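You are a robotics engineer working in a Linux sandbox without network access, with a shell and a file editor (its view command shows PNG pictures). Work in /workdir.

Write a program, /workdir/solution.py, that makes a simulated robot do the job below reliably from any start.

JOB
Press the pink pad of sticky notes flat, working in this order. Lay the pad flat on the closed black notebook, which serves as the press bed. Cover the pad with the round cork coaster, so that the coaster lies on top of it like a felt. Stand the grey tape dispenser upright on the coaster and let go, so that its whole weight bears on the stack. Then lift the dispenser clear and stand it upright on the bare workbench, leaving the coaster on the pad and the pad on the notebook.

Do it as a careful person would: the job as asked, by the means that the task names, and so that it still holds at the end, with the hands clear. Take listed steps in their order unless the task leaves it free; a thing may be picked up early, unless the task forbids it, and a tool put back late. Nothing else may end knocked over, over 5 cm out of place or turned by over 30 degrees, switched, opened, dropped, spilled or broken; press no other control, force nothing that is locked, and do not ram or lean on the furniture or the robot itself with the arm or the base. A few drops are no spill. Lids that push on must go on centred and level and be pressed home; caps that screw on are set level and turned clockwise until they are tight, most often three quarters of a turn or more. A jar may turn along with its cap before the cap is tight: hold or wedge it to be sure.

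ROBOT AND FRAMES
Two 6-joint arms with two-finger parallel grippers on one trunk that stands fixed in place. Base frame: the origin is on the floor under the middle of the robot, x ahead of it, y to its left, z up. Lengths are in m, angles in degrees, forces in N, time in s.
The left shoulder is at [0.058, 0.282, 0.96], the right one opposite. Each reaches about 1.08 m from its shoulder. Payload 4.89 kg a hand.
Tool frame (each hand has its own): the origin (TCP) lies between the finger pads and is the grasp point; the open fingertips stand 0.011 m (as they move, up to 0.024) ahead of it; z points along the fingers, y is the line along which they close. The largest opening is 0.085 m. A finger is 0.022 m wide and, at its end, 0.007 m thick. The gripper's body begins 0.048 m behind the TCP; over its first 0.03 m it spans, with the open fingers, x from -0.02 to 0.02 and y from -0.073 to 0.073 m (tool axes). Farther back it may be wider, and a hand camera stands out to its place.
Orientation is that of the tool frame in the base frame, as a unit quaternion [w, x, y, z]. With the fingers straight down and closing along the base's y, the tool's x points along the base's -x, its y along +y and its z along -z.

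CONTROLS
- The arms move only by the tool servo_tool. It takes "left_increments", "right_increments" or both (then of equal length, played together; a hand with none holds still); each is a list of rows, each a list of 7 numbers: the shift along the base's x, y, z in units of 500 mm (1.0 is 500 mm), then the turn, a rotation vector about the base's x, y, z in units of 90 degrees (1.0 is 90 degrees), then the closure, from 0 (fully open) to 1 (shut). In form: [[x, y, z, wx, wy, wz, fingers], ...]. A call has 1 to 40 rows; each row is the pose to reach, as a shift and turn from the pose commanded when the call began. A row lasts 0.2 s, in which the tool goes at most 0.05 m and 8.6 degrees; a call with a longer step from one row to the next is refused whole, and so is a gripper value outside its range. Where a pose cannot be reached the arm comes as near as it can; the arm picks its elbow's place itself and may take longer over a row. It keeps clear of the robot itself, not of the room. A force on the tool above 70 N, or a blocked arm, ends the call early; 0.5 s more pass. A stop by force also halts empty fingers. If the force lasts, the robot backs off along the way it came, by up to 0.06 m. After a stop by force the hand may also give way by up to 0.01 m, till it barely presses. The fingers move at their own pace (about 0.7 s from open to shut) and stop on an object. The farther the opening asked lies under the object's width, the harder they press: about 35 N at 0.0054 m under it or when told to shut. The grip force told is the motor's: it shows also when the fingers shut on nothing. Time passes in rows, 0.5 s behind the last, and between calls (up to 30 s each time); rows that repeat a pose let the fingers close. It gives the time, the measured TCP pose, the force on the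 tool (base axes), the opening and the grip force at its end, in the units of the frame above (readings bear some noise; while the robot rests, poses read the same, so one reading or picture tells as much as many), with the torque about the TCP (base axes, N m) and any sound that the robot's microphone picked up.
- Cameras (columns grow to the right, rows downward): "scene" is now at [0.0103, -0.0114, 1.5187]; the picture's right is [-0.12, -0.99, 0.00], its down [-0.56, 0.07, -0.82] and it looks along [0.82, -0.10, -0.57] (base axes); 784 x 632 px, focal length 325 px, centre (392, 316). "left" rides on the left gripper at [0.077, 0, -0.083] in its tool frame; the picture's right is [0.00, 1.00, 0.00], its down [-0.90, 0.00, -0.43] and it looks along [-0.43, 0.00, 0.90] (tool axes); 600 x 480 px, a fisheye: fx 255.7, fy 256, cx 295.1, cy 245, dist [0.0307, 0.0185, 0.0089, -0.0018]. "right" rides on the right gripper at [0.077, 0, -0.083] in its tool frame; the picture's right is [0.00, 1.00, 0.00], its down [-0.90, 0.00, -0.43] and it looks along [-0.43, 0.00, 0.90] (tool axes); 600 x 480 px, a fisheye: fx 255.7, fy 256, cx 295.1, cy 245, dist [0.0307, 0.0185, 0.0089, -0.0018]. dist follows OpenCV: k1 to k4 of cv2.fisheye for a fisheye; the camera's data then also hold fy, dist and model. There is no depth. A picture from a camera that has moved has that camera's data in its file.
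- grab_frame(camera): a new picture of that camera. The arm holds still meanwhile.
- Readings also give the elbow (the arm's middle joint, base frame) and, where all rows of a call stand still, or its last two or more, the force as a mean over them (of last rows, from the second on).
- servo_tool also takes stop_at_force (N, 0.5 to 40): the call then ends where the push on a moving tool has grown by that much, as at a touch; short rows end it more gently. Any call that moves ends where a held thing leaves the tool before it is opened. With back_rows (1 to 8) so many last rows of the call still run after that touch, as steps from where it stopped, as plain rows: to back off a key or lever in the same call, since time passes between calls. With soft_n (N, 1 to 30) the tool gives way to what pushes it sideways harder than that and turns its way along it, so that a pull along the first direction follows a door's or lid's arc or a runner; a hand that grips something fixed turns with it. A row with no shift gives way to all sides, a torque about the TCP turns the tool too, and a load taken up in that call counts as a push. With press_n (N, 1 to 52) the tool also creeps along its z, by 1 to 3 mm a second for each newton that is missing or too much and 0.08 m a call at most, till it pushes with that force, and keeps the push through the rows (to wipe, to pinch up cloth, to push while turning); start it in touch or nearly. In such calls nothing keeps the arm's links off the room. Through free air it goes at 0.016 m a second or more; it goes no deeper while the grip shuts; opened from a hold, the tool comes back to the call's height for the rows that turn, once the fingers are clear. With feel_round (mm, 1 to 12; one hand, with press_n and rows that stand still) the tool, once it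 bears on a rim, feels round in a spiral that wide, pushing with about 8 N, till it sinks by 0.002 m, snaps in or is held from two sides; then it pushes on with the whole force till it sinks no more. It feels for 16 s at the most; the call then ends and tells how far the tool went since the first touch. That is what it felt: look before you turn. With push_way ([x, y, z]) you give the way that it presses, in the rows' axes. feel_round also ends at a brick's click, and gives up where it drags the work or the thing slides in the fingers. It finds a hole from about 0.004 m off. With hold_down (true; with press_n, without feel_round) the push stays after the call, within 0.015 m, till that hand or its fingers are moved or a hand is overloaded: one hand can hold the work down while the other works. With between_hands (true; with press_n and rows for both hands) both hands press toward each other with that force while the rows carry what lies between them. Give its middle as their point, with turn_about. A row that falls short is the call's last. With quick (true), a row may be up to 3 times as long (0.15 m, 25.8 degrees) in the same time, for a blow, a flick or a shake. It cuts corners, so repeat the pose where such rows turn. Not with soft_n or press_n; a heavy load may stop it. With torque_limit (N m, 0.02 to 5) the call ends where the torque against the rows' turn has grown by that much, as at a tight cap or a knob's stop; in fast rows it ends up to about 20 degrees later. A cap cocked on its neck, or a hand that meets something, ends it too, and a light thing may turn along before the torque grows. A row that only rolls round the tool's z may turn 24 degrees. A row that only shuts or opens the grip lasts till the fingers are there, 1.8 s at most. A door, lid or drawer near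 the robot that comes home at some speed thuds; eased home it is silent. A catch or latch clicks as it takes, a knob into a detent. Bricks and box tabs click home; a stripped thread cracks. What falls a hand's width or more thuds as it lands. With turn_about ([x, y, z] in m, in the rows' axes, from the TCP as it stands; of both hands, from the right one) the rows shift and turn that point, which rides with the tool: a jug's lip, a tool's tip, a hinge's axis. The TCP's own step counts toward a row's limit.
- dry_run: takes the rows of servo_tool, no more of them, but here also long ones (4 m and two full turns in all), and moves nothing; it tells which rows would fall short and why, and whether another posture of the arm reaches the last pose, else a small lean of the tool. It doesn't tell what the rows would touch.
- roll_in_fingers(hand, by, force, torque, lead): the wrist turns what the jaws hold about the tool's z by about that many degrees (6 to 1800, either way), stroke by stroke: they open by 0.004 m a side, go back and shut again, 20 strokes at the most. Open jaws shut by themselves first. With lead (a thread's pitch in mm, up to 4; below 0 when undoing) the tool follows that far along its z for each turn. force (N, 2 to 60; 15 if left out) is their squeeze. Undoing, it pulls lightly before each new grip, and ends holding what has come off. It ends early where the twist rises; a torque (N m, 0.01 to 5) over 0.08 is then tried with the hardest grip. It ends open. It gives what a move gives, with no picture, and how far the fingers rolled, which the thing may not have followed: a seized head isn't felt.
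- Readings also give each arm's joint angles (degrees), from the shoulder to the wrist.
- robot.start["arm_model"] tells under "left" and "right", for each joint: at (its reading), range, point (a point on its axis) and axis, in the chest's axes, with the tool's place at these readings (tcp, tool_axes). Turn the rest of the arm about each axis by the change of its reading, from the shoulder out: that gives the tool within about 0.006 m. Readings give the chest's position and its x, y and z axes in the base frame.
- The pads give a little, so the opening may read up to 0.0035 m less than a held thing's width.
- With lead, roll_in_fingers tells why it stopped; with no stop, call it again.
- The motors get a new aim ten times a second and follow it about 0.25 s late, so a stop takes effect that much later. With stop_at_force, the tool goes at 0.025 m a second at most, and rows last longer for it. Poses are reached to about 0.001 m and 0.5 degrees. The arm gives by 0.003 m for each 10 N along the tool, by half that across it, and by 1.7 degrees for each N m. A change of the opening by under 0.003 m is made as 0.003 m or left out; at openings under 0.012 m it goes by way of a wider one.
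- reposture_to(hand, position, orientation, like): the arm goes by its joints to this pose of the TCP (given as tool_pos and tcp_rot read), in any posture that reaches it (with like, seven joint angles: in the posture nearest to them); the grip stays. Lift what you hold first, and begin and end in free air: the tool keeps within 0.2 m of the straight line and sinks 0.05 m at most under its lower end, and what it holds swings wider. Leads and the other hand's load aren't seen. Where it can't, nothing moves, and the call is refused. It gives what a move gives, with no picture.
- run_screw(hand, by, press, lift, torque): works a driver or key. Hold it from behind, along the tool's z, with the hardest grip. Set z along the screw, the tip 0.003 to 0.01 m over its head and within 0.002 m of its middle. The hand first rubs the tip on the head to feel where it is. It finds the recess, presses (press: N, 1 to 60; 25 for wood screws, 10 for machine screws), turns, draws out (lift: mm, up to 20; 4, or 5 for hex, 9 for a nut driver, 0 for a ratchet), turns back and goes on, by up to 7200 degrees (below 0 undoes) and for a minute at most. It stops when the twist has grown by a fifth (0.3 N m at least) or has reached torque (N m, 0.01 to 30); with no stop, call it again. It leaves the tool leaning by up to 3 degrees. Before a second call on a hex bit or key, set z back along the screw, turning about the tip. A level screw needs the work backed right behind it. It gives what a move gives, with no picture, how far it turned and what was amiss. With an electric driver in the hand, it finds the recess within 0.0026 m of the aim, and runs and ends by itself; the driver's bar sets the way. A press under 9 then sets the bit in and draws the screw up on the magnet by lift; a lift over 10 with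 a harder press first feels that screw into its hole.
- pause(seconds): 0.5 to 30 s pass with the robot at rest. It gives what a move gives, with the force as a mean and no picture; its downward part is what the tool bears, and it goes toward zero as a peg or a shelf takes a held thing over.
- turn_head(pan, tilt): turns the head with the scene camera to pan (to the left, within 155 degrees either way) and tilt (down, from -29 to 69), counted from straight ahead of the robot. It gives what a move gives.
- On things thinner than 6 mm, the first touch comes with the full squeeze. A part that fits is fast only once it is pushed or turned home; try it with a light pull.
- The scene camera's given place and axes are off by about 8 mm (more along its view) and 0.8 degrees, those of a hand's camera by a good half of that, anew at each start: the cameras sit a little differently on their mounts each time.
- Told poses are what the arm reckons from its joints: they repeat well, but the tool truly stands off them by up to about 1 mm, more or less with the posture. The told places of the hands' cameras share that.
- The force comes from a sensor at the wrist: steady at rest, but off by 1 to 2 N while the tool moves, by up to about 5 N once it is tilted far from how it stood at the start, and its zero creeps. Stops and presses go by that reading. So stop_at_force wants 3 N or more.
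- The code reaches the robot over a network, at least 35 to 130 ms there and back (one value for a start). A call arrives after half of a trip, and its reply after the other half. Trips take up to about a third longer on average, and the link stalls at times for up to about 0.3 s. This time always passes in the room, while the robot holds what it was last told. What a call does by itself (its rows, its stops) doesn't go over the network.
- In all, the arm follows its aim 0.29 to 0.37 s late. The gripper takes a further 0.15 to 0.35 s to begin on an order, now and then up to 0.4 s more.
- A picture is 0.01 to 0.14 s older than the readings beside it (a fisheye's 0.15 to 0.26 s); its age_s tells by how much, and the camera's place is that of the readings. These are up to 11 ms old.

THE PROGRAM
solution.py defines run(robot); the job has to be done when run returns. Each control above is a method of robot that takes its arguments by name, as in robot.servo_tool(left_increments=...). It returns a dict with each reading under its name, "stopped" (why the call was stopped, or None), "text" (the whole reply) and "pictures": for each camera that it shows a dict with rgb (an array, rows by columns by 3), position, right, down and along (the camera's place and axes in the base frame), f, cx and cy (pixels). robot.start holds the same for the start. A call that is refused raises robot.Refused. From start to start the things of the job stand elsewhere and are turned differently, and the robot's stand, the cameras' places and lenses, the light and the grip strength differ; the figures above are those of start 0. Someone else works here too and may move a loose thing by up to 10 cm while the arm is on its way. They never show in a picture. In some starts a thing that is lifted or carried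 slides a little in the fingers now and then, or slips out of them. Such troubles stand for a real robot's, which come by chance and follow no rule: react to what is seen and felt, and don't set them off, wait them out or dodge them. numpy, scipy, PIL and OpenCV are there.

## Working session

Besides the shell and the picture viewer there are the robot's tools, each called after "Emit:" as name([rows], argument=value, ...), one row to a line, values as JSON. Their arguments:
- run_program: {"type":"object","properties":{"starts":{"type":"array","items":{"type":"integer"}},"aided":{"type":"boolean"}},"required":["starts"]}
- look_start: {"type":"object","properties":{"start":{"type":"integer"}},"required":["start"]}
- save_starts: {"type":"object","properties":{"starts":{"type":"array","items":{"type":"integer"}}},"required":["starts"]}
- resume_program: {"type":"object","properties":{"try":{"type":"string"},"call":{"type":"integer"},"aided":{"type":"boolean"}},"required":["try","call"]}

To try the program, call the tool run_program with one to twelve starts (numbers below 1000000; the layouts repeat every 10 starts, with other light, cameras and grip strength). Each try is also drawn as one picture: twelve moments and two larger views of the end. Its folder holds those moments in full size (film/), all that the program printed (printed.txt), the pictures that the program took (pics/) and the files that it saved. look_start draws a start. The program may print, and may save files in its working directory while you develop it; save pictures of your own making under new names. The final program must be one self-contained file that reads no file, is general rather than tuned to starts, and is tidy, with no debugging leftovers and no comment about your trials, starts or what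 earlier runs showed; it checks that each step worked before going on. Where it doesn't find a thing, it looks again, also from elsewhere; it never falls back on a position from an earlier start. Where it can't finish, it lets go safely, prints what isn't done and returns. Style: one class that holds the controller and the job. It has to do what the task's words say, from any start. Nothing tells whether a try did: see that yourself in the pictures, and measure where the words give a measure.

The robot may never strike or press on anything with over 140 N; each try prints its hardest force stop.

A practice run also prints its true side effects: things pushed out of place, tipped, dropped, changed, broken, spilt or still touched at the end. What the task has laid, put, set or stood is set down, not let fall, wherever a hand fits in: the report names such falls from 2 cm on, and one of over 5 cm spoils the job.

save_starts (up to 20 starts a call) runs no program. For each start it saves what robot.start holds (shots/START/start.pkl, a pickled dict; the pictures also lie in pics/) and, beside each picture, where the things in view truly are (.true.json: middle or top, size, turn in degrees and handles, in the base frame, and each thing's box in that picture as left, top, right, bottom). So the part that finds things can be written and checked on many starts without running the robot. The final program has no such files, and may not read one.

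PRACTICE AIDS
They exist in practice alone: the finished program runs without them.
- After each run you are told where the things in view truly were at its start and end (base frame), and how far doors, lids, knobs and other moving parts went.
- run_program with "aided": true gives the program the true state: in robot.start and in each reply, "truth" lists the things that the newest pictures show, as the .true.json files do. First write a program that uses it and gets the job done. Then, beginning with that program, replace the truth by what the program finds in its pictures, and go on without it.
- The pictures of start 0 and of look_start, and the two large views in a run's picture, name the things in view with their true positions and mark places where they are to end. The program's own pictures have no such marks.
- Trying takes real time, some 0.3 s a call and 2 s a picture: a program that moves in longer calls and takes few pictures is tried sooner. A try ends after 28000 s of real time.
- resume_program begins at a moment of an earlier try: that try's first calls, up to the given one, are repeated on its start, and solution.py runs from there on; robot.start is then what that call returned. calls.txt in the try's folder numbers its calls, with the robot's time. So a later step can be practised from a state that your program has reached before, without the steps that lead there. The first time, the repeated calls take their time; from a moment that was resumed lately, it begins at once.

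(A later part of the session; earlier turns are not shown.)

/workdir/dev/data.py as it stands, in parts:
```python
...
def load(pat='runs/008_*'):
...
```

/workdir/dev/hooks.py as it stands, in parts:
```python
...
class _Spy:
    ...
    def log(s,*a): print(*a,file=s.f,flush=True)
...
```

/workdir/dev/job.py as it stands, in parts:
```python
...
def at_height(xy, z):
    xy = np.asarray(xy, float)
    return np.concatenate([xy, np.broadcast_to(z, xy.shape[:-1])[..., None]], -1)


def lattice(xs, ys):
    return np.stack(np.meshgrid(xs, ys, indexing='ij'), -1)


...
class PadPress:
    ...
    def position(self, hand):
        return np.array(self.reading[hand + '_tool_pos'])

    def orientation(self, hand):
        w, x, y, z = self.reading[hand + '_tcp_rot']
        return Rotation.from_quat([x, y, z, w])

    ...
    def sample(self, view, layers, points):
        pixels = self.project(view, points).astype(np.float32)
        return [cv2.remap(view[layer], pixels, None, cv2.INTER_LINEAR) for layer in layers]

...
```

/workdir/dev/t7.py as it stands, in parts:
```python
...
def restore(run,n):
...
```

```bash
cd /workdir && cat runs/015_start3/log.txt | cut -c1-200
```

```text
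  1 pic left
  2 181s servo l6 [0.6573, 0.3349, 0.8296] F[0.6, -0.4, -6.7] w0.0579 g32.6 T[0.08, 0.08, -0.02] 
      TRUTH tape dispenser [0.66, 0.327, 0.831] -69.0 tilt 0
  3 pic left
  4 183s servo l4 [0.6627, 0.2896, 0.8294] F[0.0, 0.6, -6.4] w0.0579 g32.5 T[-0.05, 0.0, -0.01] 
      TRUTH tape dispenser [0.665, 0.282, 0.831] -69.0 tilt 0
  5 184s servo l3 [0.6627, 0.2897, 0.8294] F[0.0, 0.5, -6.6] w0.0579 g32.9 T[-0.03, 0.0, 0.0] 
  6 186s servo l4 [0.6677, 0.2448, 0.8294] F[0.3, 0.2, -6.6] w0.0579 g33.4 T[0.01, 0.03, -0.01] 
      TRUTH tape dispenser [0.67, 0.237, 0.831] -70.0 tilt 0
  7 187s servo l3 [0.6677, 0.2449, 0.8294] F[0.1, 0.3, -6.4] w0.0579 g33.1 T[0.01, 0.0, -0.01] 
  8 189s servo l4 [0.6723, 0.1997, 0.8295] F[0.0, -0.4, -5.7] w0.0579 g33.1 T[0.1, 0.0, -0.01] 
      TRUTH tape dispenser [0.675, 0.191, 0.825] -69.0 tilt 2
  9 190s servo l3 [0.6724, 0.1998, 0.8294] F[0.1, -0.3, -5.7] w0.0579 g32.4 T[0.1, 0.02, 0.0] 
 10 pic left
 11 192s servo l4 [0.6776, 0.1545, 0.8289] F[-0.1, -0.1, -5.7] w0.0579 g32.9 T[0.04, 0.01, -0.01] 
      TRUTH tape dispenser [0.68, 0.146, 0.825] -69.0 tilt 2
 12 194s servo l3 [0.6775, 0.1545, 0.8291] F[0.0, -0.2, -5.7] w0.0579 g33.1 T[0.06, 0.0, -0.01] 
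 13 195s servo l4 [0.6825, 0.1099, 0.829] F[-0.1, 0.0, -6.2] w0.0579 g32.9 T[0.04, -0.01, 0.0] 
      TRUTH tape dispenser [0.685, 0.101, 0.825] -69.0 tilt 2
 14 197s servo l3 [0.6825, 0.1099, 0.8291] F[-0.3, 0.0, -6.0] w0.0579 g32.9 T[0.05, -0.03, 0.0] 
 15 198s servo l4 [0.6873, 0.0649, 0.8294] F[0.1, -0.4, -5.8] w0.0579 g32.7 T[0.09, 0.02, -0.02] 
      TRUTH tape dispenser [0.69, 0.056, 0.825] -69.0 tilt 2
 16 200s servo l3 [0.6873, 0.065, 0.8293] F[0.0, -0.2, -5.6] w0.0579 g32.9 T[0.07, 0.01, -0.01] 
 17 pic left
 18 201s servo l4 [0.6826, 0.1099, 0.8296] F[-0.4, -0.8, -5.9] w0.0579 g33.1 T[0.16, -0.07, 0.0] 
      TRUTH tape dispenser [0.685, 0.101, 0.825] -69.0 tilt 2
 19 203s servo l3 [0.6826, 0.1099, 0.8296] F[-0.4, -0.8, -6.0] w0.0579 g33.0 T[0.15, -0.07, -0.01] 
 20 204s servo l4 [0.6777, 0.1545, 0.8291] F[-0.1, -0.2, -5.5] w0.0579 g32.6 T[0.09, -0.01, 0.0] 
      TRUTH tape dispenser [0.68, 0.146, 0.825] -69.0 tilt 2
 21 206s servo l3 [0.6777, 0.1544, 0.829] F[0.0, -0.4, -5.3] w0.0579 g32.9 T[0.11, 0.0, -0.01] 
 22 207s servo l4 [0.6726, 0.2, 0.8294] F[0.3, -0.4, -5.9] w0.0579 g32.5 T[0.09, 0.04, -0.01] 
      TRUTH tape dispenser [0.675, 0.191, 0.819] -69.0 tilt 4
 23 209s servo l3 [0.6726, 0.2001, 0.8294] F[0.1, -0.5, -6.1] w0.0579 g32.7 T[0.11, 0.0, -0.01] 
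 24 pic left
 25 210s servo l4 [0.6672, 0.2447, 0.8295] F[-0.6, -0.5, -5.5] w0.0579 g33.2 T[0.1, -0.09, -0.01] 
      TRUTH tape dispenser [0.67, 0.236, 0.819] -69.0 tilt 4
 26 212s servo l3 [0.6672, 0.2446, 0.8295] F[-0.6, -0.4, -5.4] w0.0579 g33.0 T[0.1, -0.1, -0.01] 
 27 213s servo l4 [0.6624, 0.2899, 0.8296] F[0.3, -0.4, -6.6] w0.0579 g32.8 T[0.08, 0.04, 0.0] 
      TRUTH tape dispenser [0.665, 0.281, 0.819] -69.0 tilt 4
 28 215s servo l3 [0.6625, 0.2897, 0.8297] F[0.1, -0.7, -6.6] w0.0579 g33.4 T[0.13, 0.01, 0.0] 
 29 216s servo l4 [0.6573, 0.3348, 0.8297] F[0.1, -0.9, -6.3] w0.0579 g32.8 T[0.16, 0.01, 0.0] 
      TRUTH tape dispenser [0.66, 0.326, 0.819] -69.0 tilt 4
 30 218s servo l3 [0.6573, 0.3347, 0.8297] F[0.0, -0.9, -6.3] w0.0579 g32.8 T[0.17, 0.0, 0.0] 
 31 pic left
 32 220s servo l4 [0.6626, 0.29, 0.829] F[0.1, 0.3, -6.0] w0.0579 g32.8 T[-0.02, 0.04, -0.01] 
      TRUTH tape dispenser [0.665, 0.281, 0.819] -69.0 tilt 4
 33 221s servo l3 [0.6626, 0.29, 0.8291] F[0.1, 0.1, -5.9] w0.0579 g33.0 T[0.01, 0.03, 0.0] 
 34 223s servo l4 [0.6677, 0.2448, 0.8293] F[-0.2, 0.1, -6.0] w0.0579 g33.0 T[0.02, -0.01, 0.0] 
      TRUTH tape dispenser [0.67, 0.236, 0.819] -69.0 tilt 4
 35 224s servo l3 [0.6678, 0.245, 0.8294] F[0.0, -0.1, -5.9] w0.0579 g33.2 T[0.05, 0.02, -0.01] 
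 36 226s servo l4 [0.6724, 0.2, 0.8297] F[-0.2, 0.4, -6.1] w0.0579 g32.7 T[-0.01, -0.02, -0.01] 
      TRUTH tape dispenser [0.675, 0.191, 0.816] -69.0 tilt 5
 37 227s servo l3 [0.6724, 0.2002, 0.8297] F[-0.2, 0.1, -6.1] w0.0579 g32.3 T[0.02, -0.02, 0.0] 
 38 pic left
 39 229s servo l4 [0.6776, 0.1545, 0.8291] F[-0.1, 0.7, -6.3] w0.0579 g32.8 T[-0.07, 0.01, -0.01] 
      TRUTH tape dispenser [0.68, 0.145, 0.815] -69.0 tilt 5
 40 230s servo l3 [0.6777, 0.1545, 0.8292] F[0.1, 0.9, -6.4] w0.0579 g33.0 T[-0.1, 0.04, 0.0] 
 41 232s servo l4 [0.6824, 0.1098, 0.829] F[-0.5, 0.8, -6.3] w0.0579 g33.2 T[-0.08, -0.08, 0.01] 
      TRUTH tape dispenser [0.685, 0.101, 0.815] -69.0 tilt 5
 42 233s servo l3 [0.6824, 0.1098, 0.829] F[-0.6, 0.9, -6.1] w0.0579 g32.9 T[-0.09, -0.09, 0.01] 
 43 235s servo l4 [0.6877, 0.0648, 0.8293] F[0.0, 0.2, -6.3] w0.0579 g32.4 T[0.0, 0.02, 0.0] 
      TRUTH tape dispenser [0.69, 0.056, 0.815] -69.0 tilt 5
 44 236s servo l3 [0.6877, 0.0649, 0.8294] F[0.0, 0.4, -6.2] w0.0579 g33.2 T[-0.01, 0.01, 0.0] 
 45 pic left
```

```bash
cd /workdir && python3 - <<'EOF'
import pickle,cv2,numpy as np
L=pickle.load(open('runs/015_start3/log.pkl','rb'))
ims=[cv2.imdecode(e['pic']['png'],1)[:,:,::-1] for e in L]
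print([e['n'] for e in L])
cv2.imwrite('dev/a.png',np.vstack([np.hstack([ims[0],ims[1],ims[2]]),np.hstack([ims[3],ims[4],ims[7]])]))
EOF
```

```text
[1, 3, 10, 17, 24, 31, 38, 45]
```

View /workdir/dev/a.png

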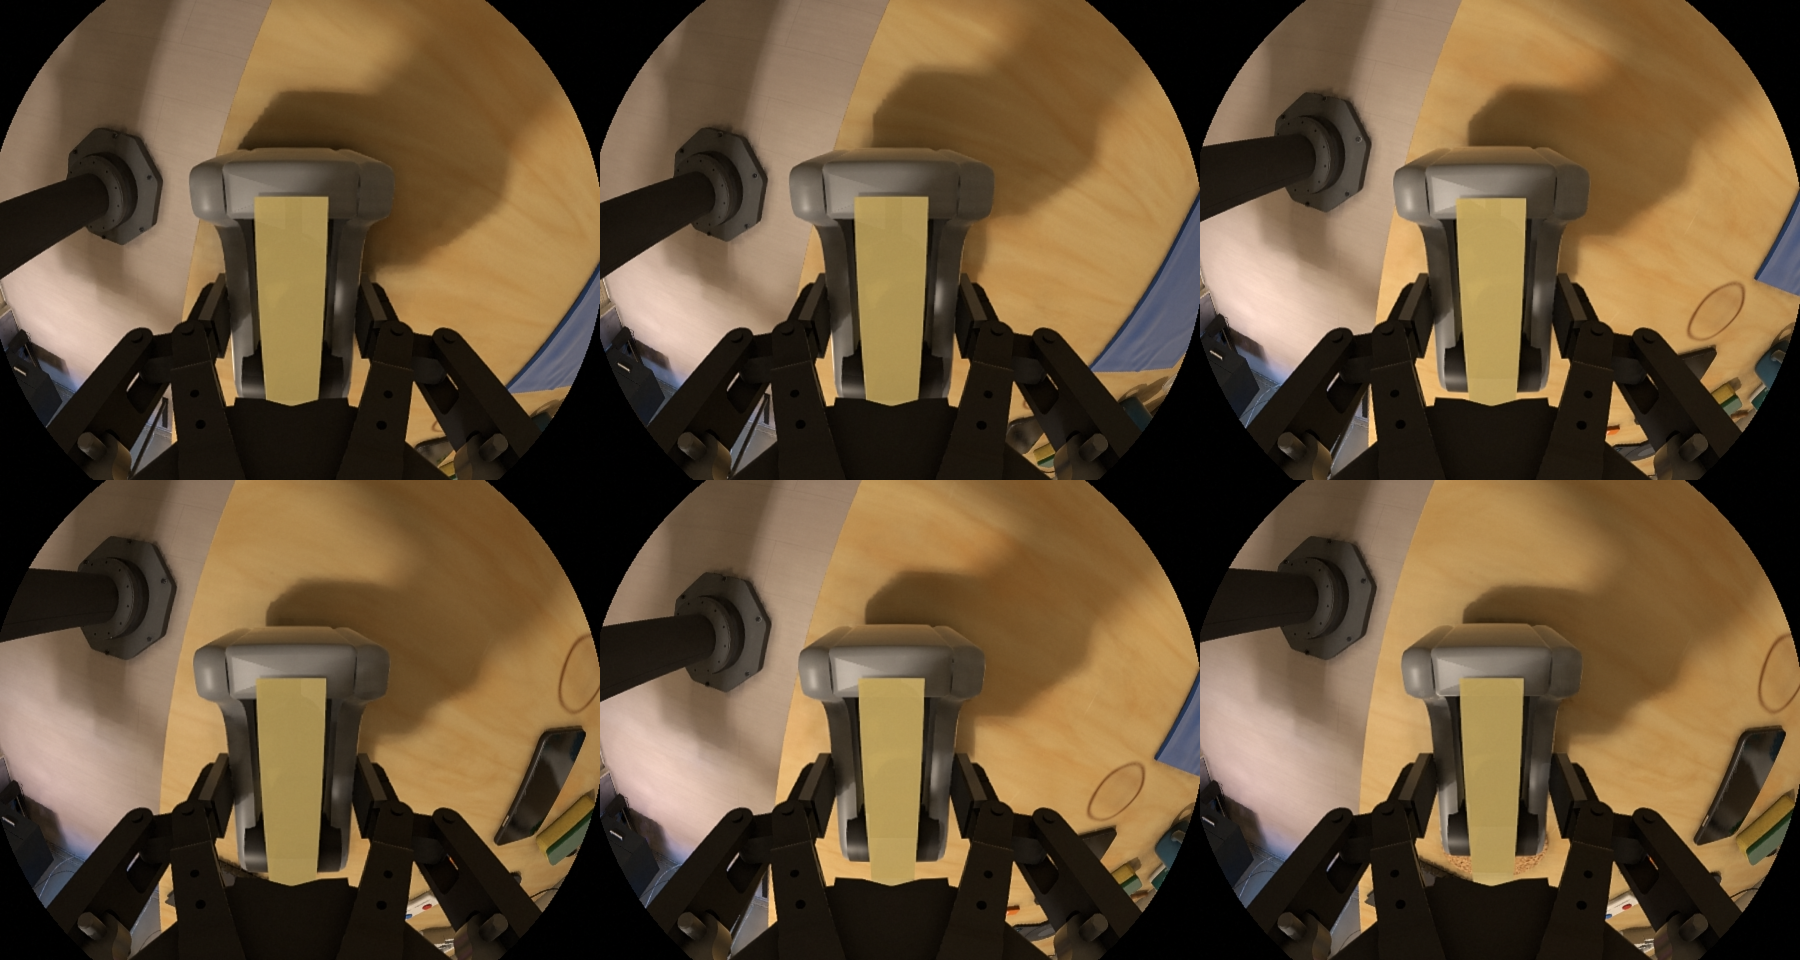

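```bash
cd /workdir && cat > dev/t8.py <<'EOF'
import sys; sys.path.insert(0,'dev')
from t7 import *
L=pickle.load(open('runs/015_start3/log.pkl','rb'))
for e in L:
    j,v,e=restore('015_start3',e['n'])
    h='left'
    local = at_height(lattice(np.linspace(-0.03, 0.05, 9), np.linspace(-0.018, 0.018, 91)), 0.035 - 0.062)
    pts=j.position(h)+local@j.orientation(h).as_matrix().T
    t,=j.sample(v,['dispenser'],pts)
    w=(t>0.4).mean(1)*36.4
    if e['n']==1: w0=w
    tr=e['truth']['tape dispenser']
    print(e['n'],'true sag %.1f'%(1e3*(j.position(h)[2]-tr['centre'][2]+0.0015)),tr['tilt'],np.round(w,1),np.round(56*(w0/w-1),1))
EOF
python3 dev/t8.py; sed -n '/>> grasp right pad/,/>> cover_pad/p' runs/012_start3/log.txt | cut -c1-200
```

```text
1 true sag 0.1 0 [ 0.  21.6 21.6 22.  20.8 21.2 20.  18.4 18.8] [nan  0.  0.  0.  0.  0.  0.  0.  0.]
3 true sag 0.1 0 [ 0.  22.  21.6 21.6 21.2 21.2 20.  18.8 18.8] [ nan -1.   0.   1.  -1.1  0.   0.  -1.2  0. ]
10 true sag 5.9 2 [ 0.  20.  19.6 20.  20.4 20.  19.6 18.  17.6] [nan 4.5 5.7 5.6 1.1 3.4 1.1 1.2 3.8]
17 true sag 5.8 2 [ 0.  20.8 20.  19.6 20.  20.  19.2 18.4 17.6] [nan 2.2 4.5 6.9 2.2 3.4 2.3 0.  3.8]
24 true sag 11.9 4 [ 0.  17.2 20.8 17.6 18.  18.  18.4 16.4 16.4] [ nan 14.3  2.2 14.   8.7 10.   4.9  6.8  8.2]
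31 true sag 12.2 4 [ 0.  17.2 17.6 17.2 17.6 18.  18.  16.8 16.4] [ nan 14.3 12.7 15.6 10.2 10.   6.2  5.3  8.2]
38 true sag 15.2 5 [ 0.  16.4 18.8 17.2 16.8 17.6 17.2 16.  16. ] [ nan 17.8  8.3 15.6 13.3 11.5  9.1  8.4  9.8]
45 true sag 15.9 5 [ 0.  17.2 16.  17.2 16.8 17.6 17.2 16.4 16. ] [ nan 14.3 19.6 15.6 13.3 11.5  9.1  6.8  9.8]
>> grasp right pad 20.79193838466017 0 0.0166189300593787 0.073
 26 47s servo r5 [0.7533, -0.4146, 0.9091] F[-0.1, 1.0, -0.7] w0.0849 g0.1  
 27 49s servo r7 [0.753, -0.4151, 0.7997] F[0.3, 0.0, -0.6] w0.0849 g0.1  
 28 pic right
      see pad [ 0.753 -0.416 20.529] foot 0.759 score 1.00 n 53 err 0.2 -0.6 -0.5
 29 50s servo r3 [0.753, -0.415, 0.7998] F[-0.1, 0.2, -0.5] w0.0849 g0.1  
 30 52s servo r6 [0.7529, -0.4159, 0.7764] F[0.4, 0.0, 0.1] w0.0849 g0.1  
 31 55s servo r4 [0.7528, -0.4159, 0.7768] F[0.1, -0.6, 0.5] w0.0759 g18.6 T[0.15, -0.03, 0.02] 
>> carry [ 0.71449281 -0.17355752] -38.924092774672104
 32 56s servo r3 [0.7538, -0.4161, 0.7913] F[0.0, 0.7, -1.0] w0.0759 g18.2 T[-0.11, 0.01, -0.01] 
      TRUTH sticky notes [0.754, -0.416, 0.78] 21.0 tilt 0
 33 61s servo r18 [0.7144, -0.1734, 0.7979] F[0.3, -0.1, -1.1] w0.0759 g18.4 T[0.01, 0.02, -0.02] 
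      TRUTH sticky notes [0.714, -0.174, 0.787] -18.0 tilt 0
 34 pic right
      see notebook [ 0.732 -0.203 75.974] foot 0.759 score 0.81 n 19 err -2.8 -1.7 4.0
>> set_down
 35 63s servo r9 [0.7145, -0.1735, 0.7896] F[-0.3, 0.1, 0.5] w0.0759 g18.6 T[0.0, -0.04, 0.01] stopped in row 7 (right hand): TOUCH; th
      TRUTH sticky notes [0.715, -0.174, 0.778] -18.0 tilt 0
 36 65s servo r4 [0.7145, -0.1735, 0.7896] F[-0.3, 0.3, -0.1] w0.0852 g0.0  
 37 67s servo r5 [0.7143, -0.1735, 0.9096] F[0.0, 0.2, -0.6] w0.0852 g0.2  
 38 69s servo r7 [0.7891, -0.1836, 0.9492] F[-0.5, 0.2, 0.0] w0.0852 g0.1  
 39 pic right
      see notebook [ 0.733 -0.203 71.953] foot 0.759 score 0.90 n 72 err -2.4 -1.8 -0.0
 40 71s servo r3 [0.7706, -0.1524, 0.9497] F[0.2, -0.1, -0.6] w0.0852 g0.0  
 41 pic right
      see pad [ 0.715 -0.173 72.055] foot 0.772 score 1.00 n 72 err 0.2 0.9 0.1
>> cover_pad/workdir/dev/t8.py:13: RuntimeWarning: invalid value encountered in divide
  print(e['n'],'true sag %.1f'%(1e3*(j.position(h)[2]-tr['centre'][2]+0.0015)),tr['tilt'],np.round(w,1),np.round(56*(w0/w-1),1))
```

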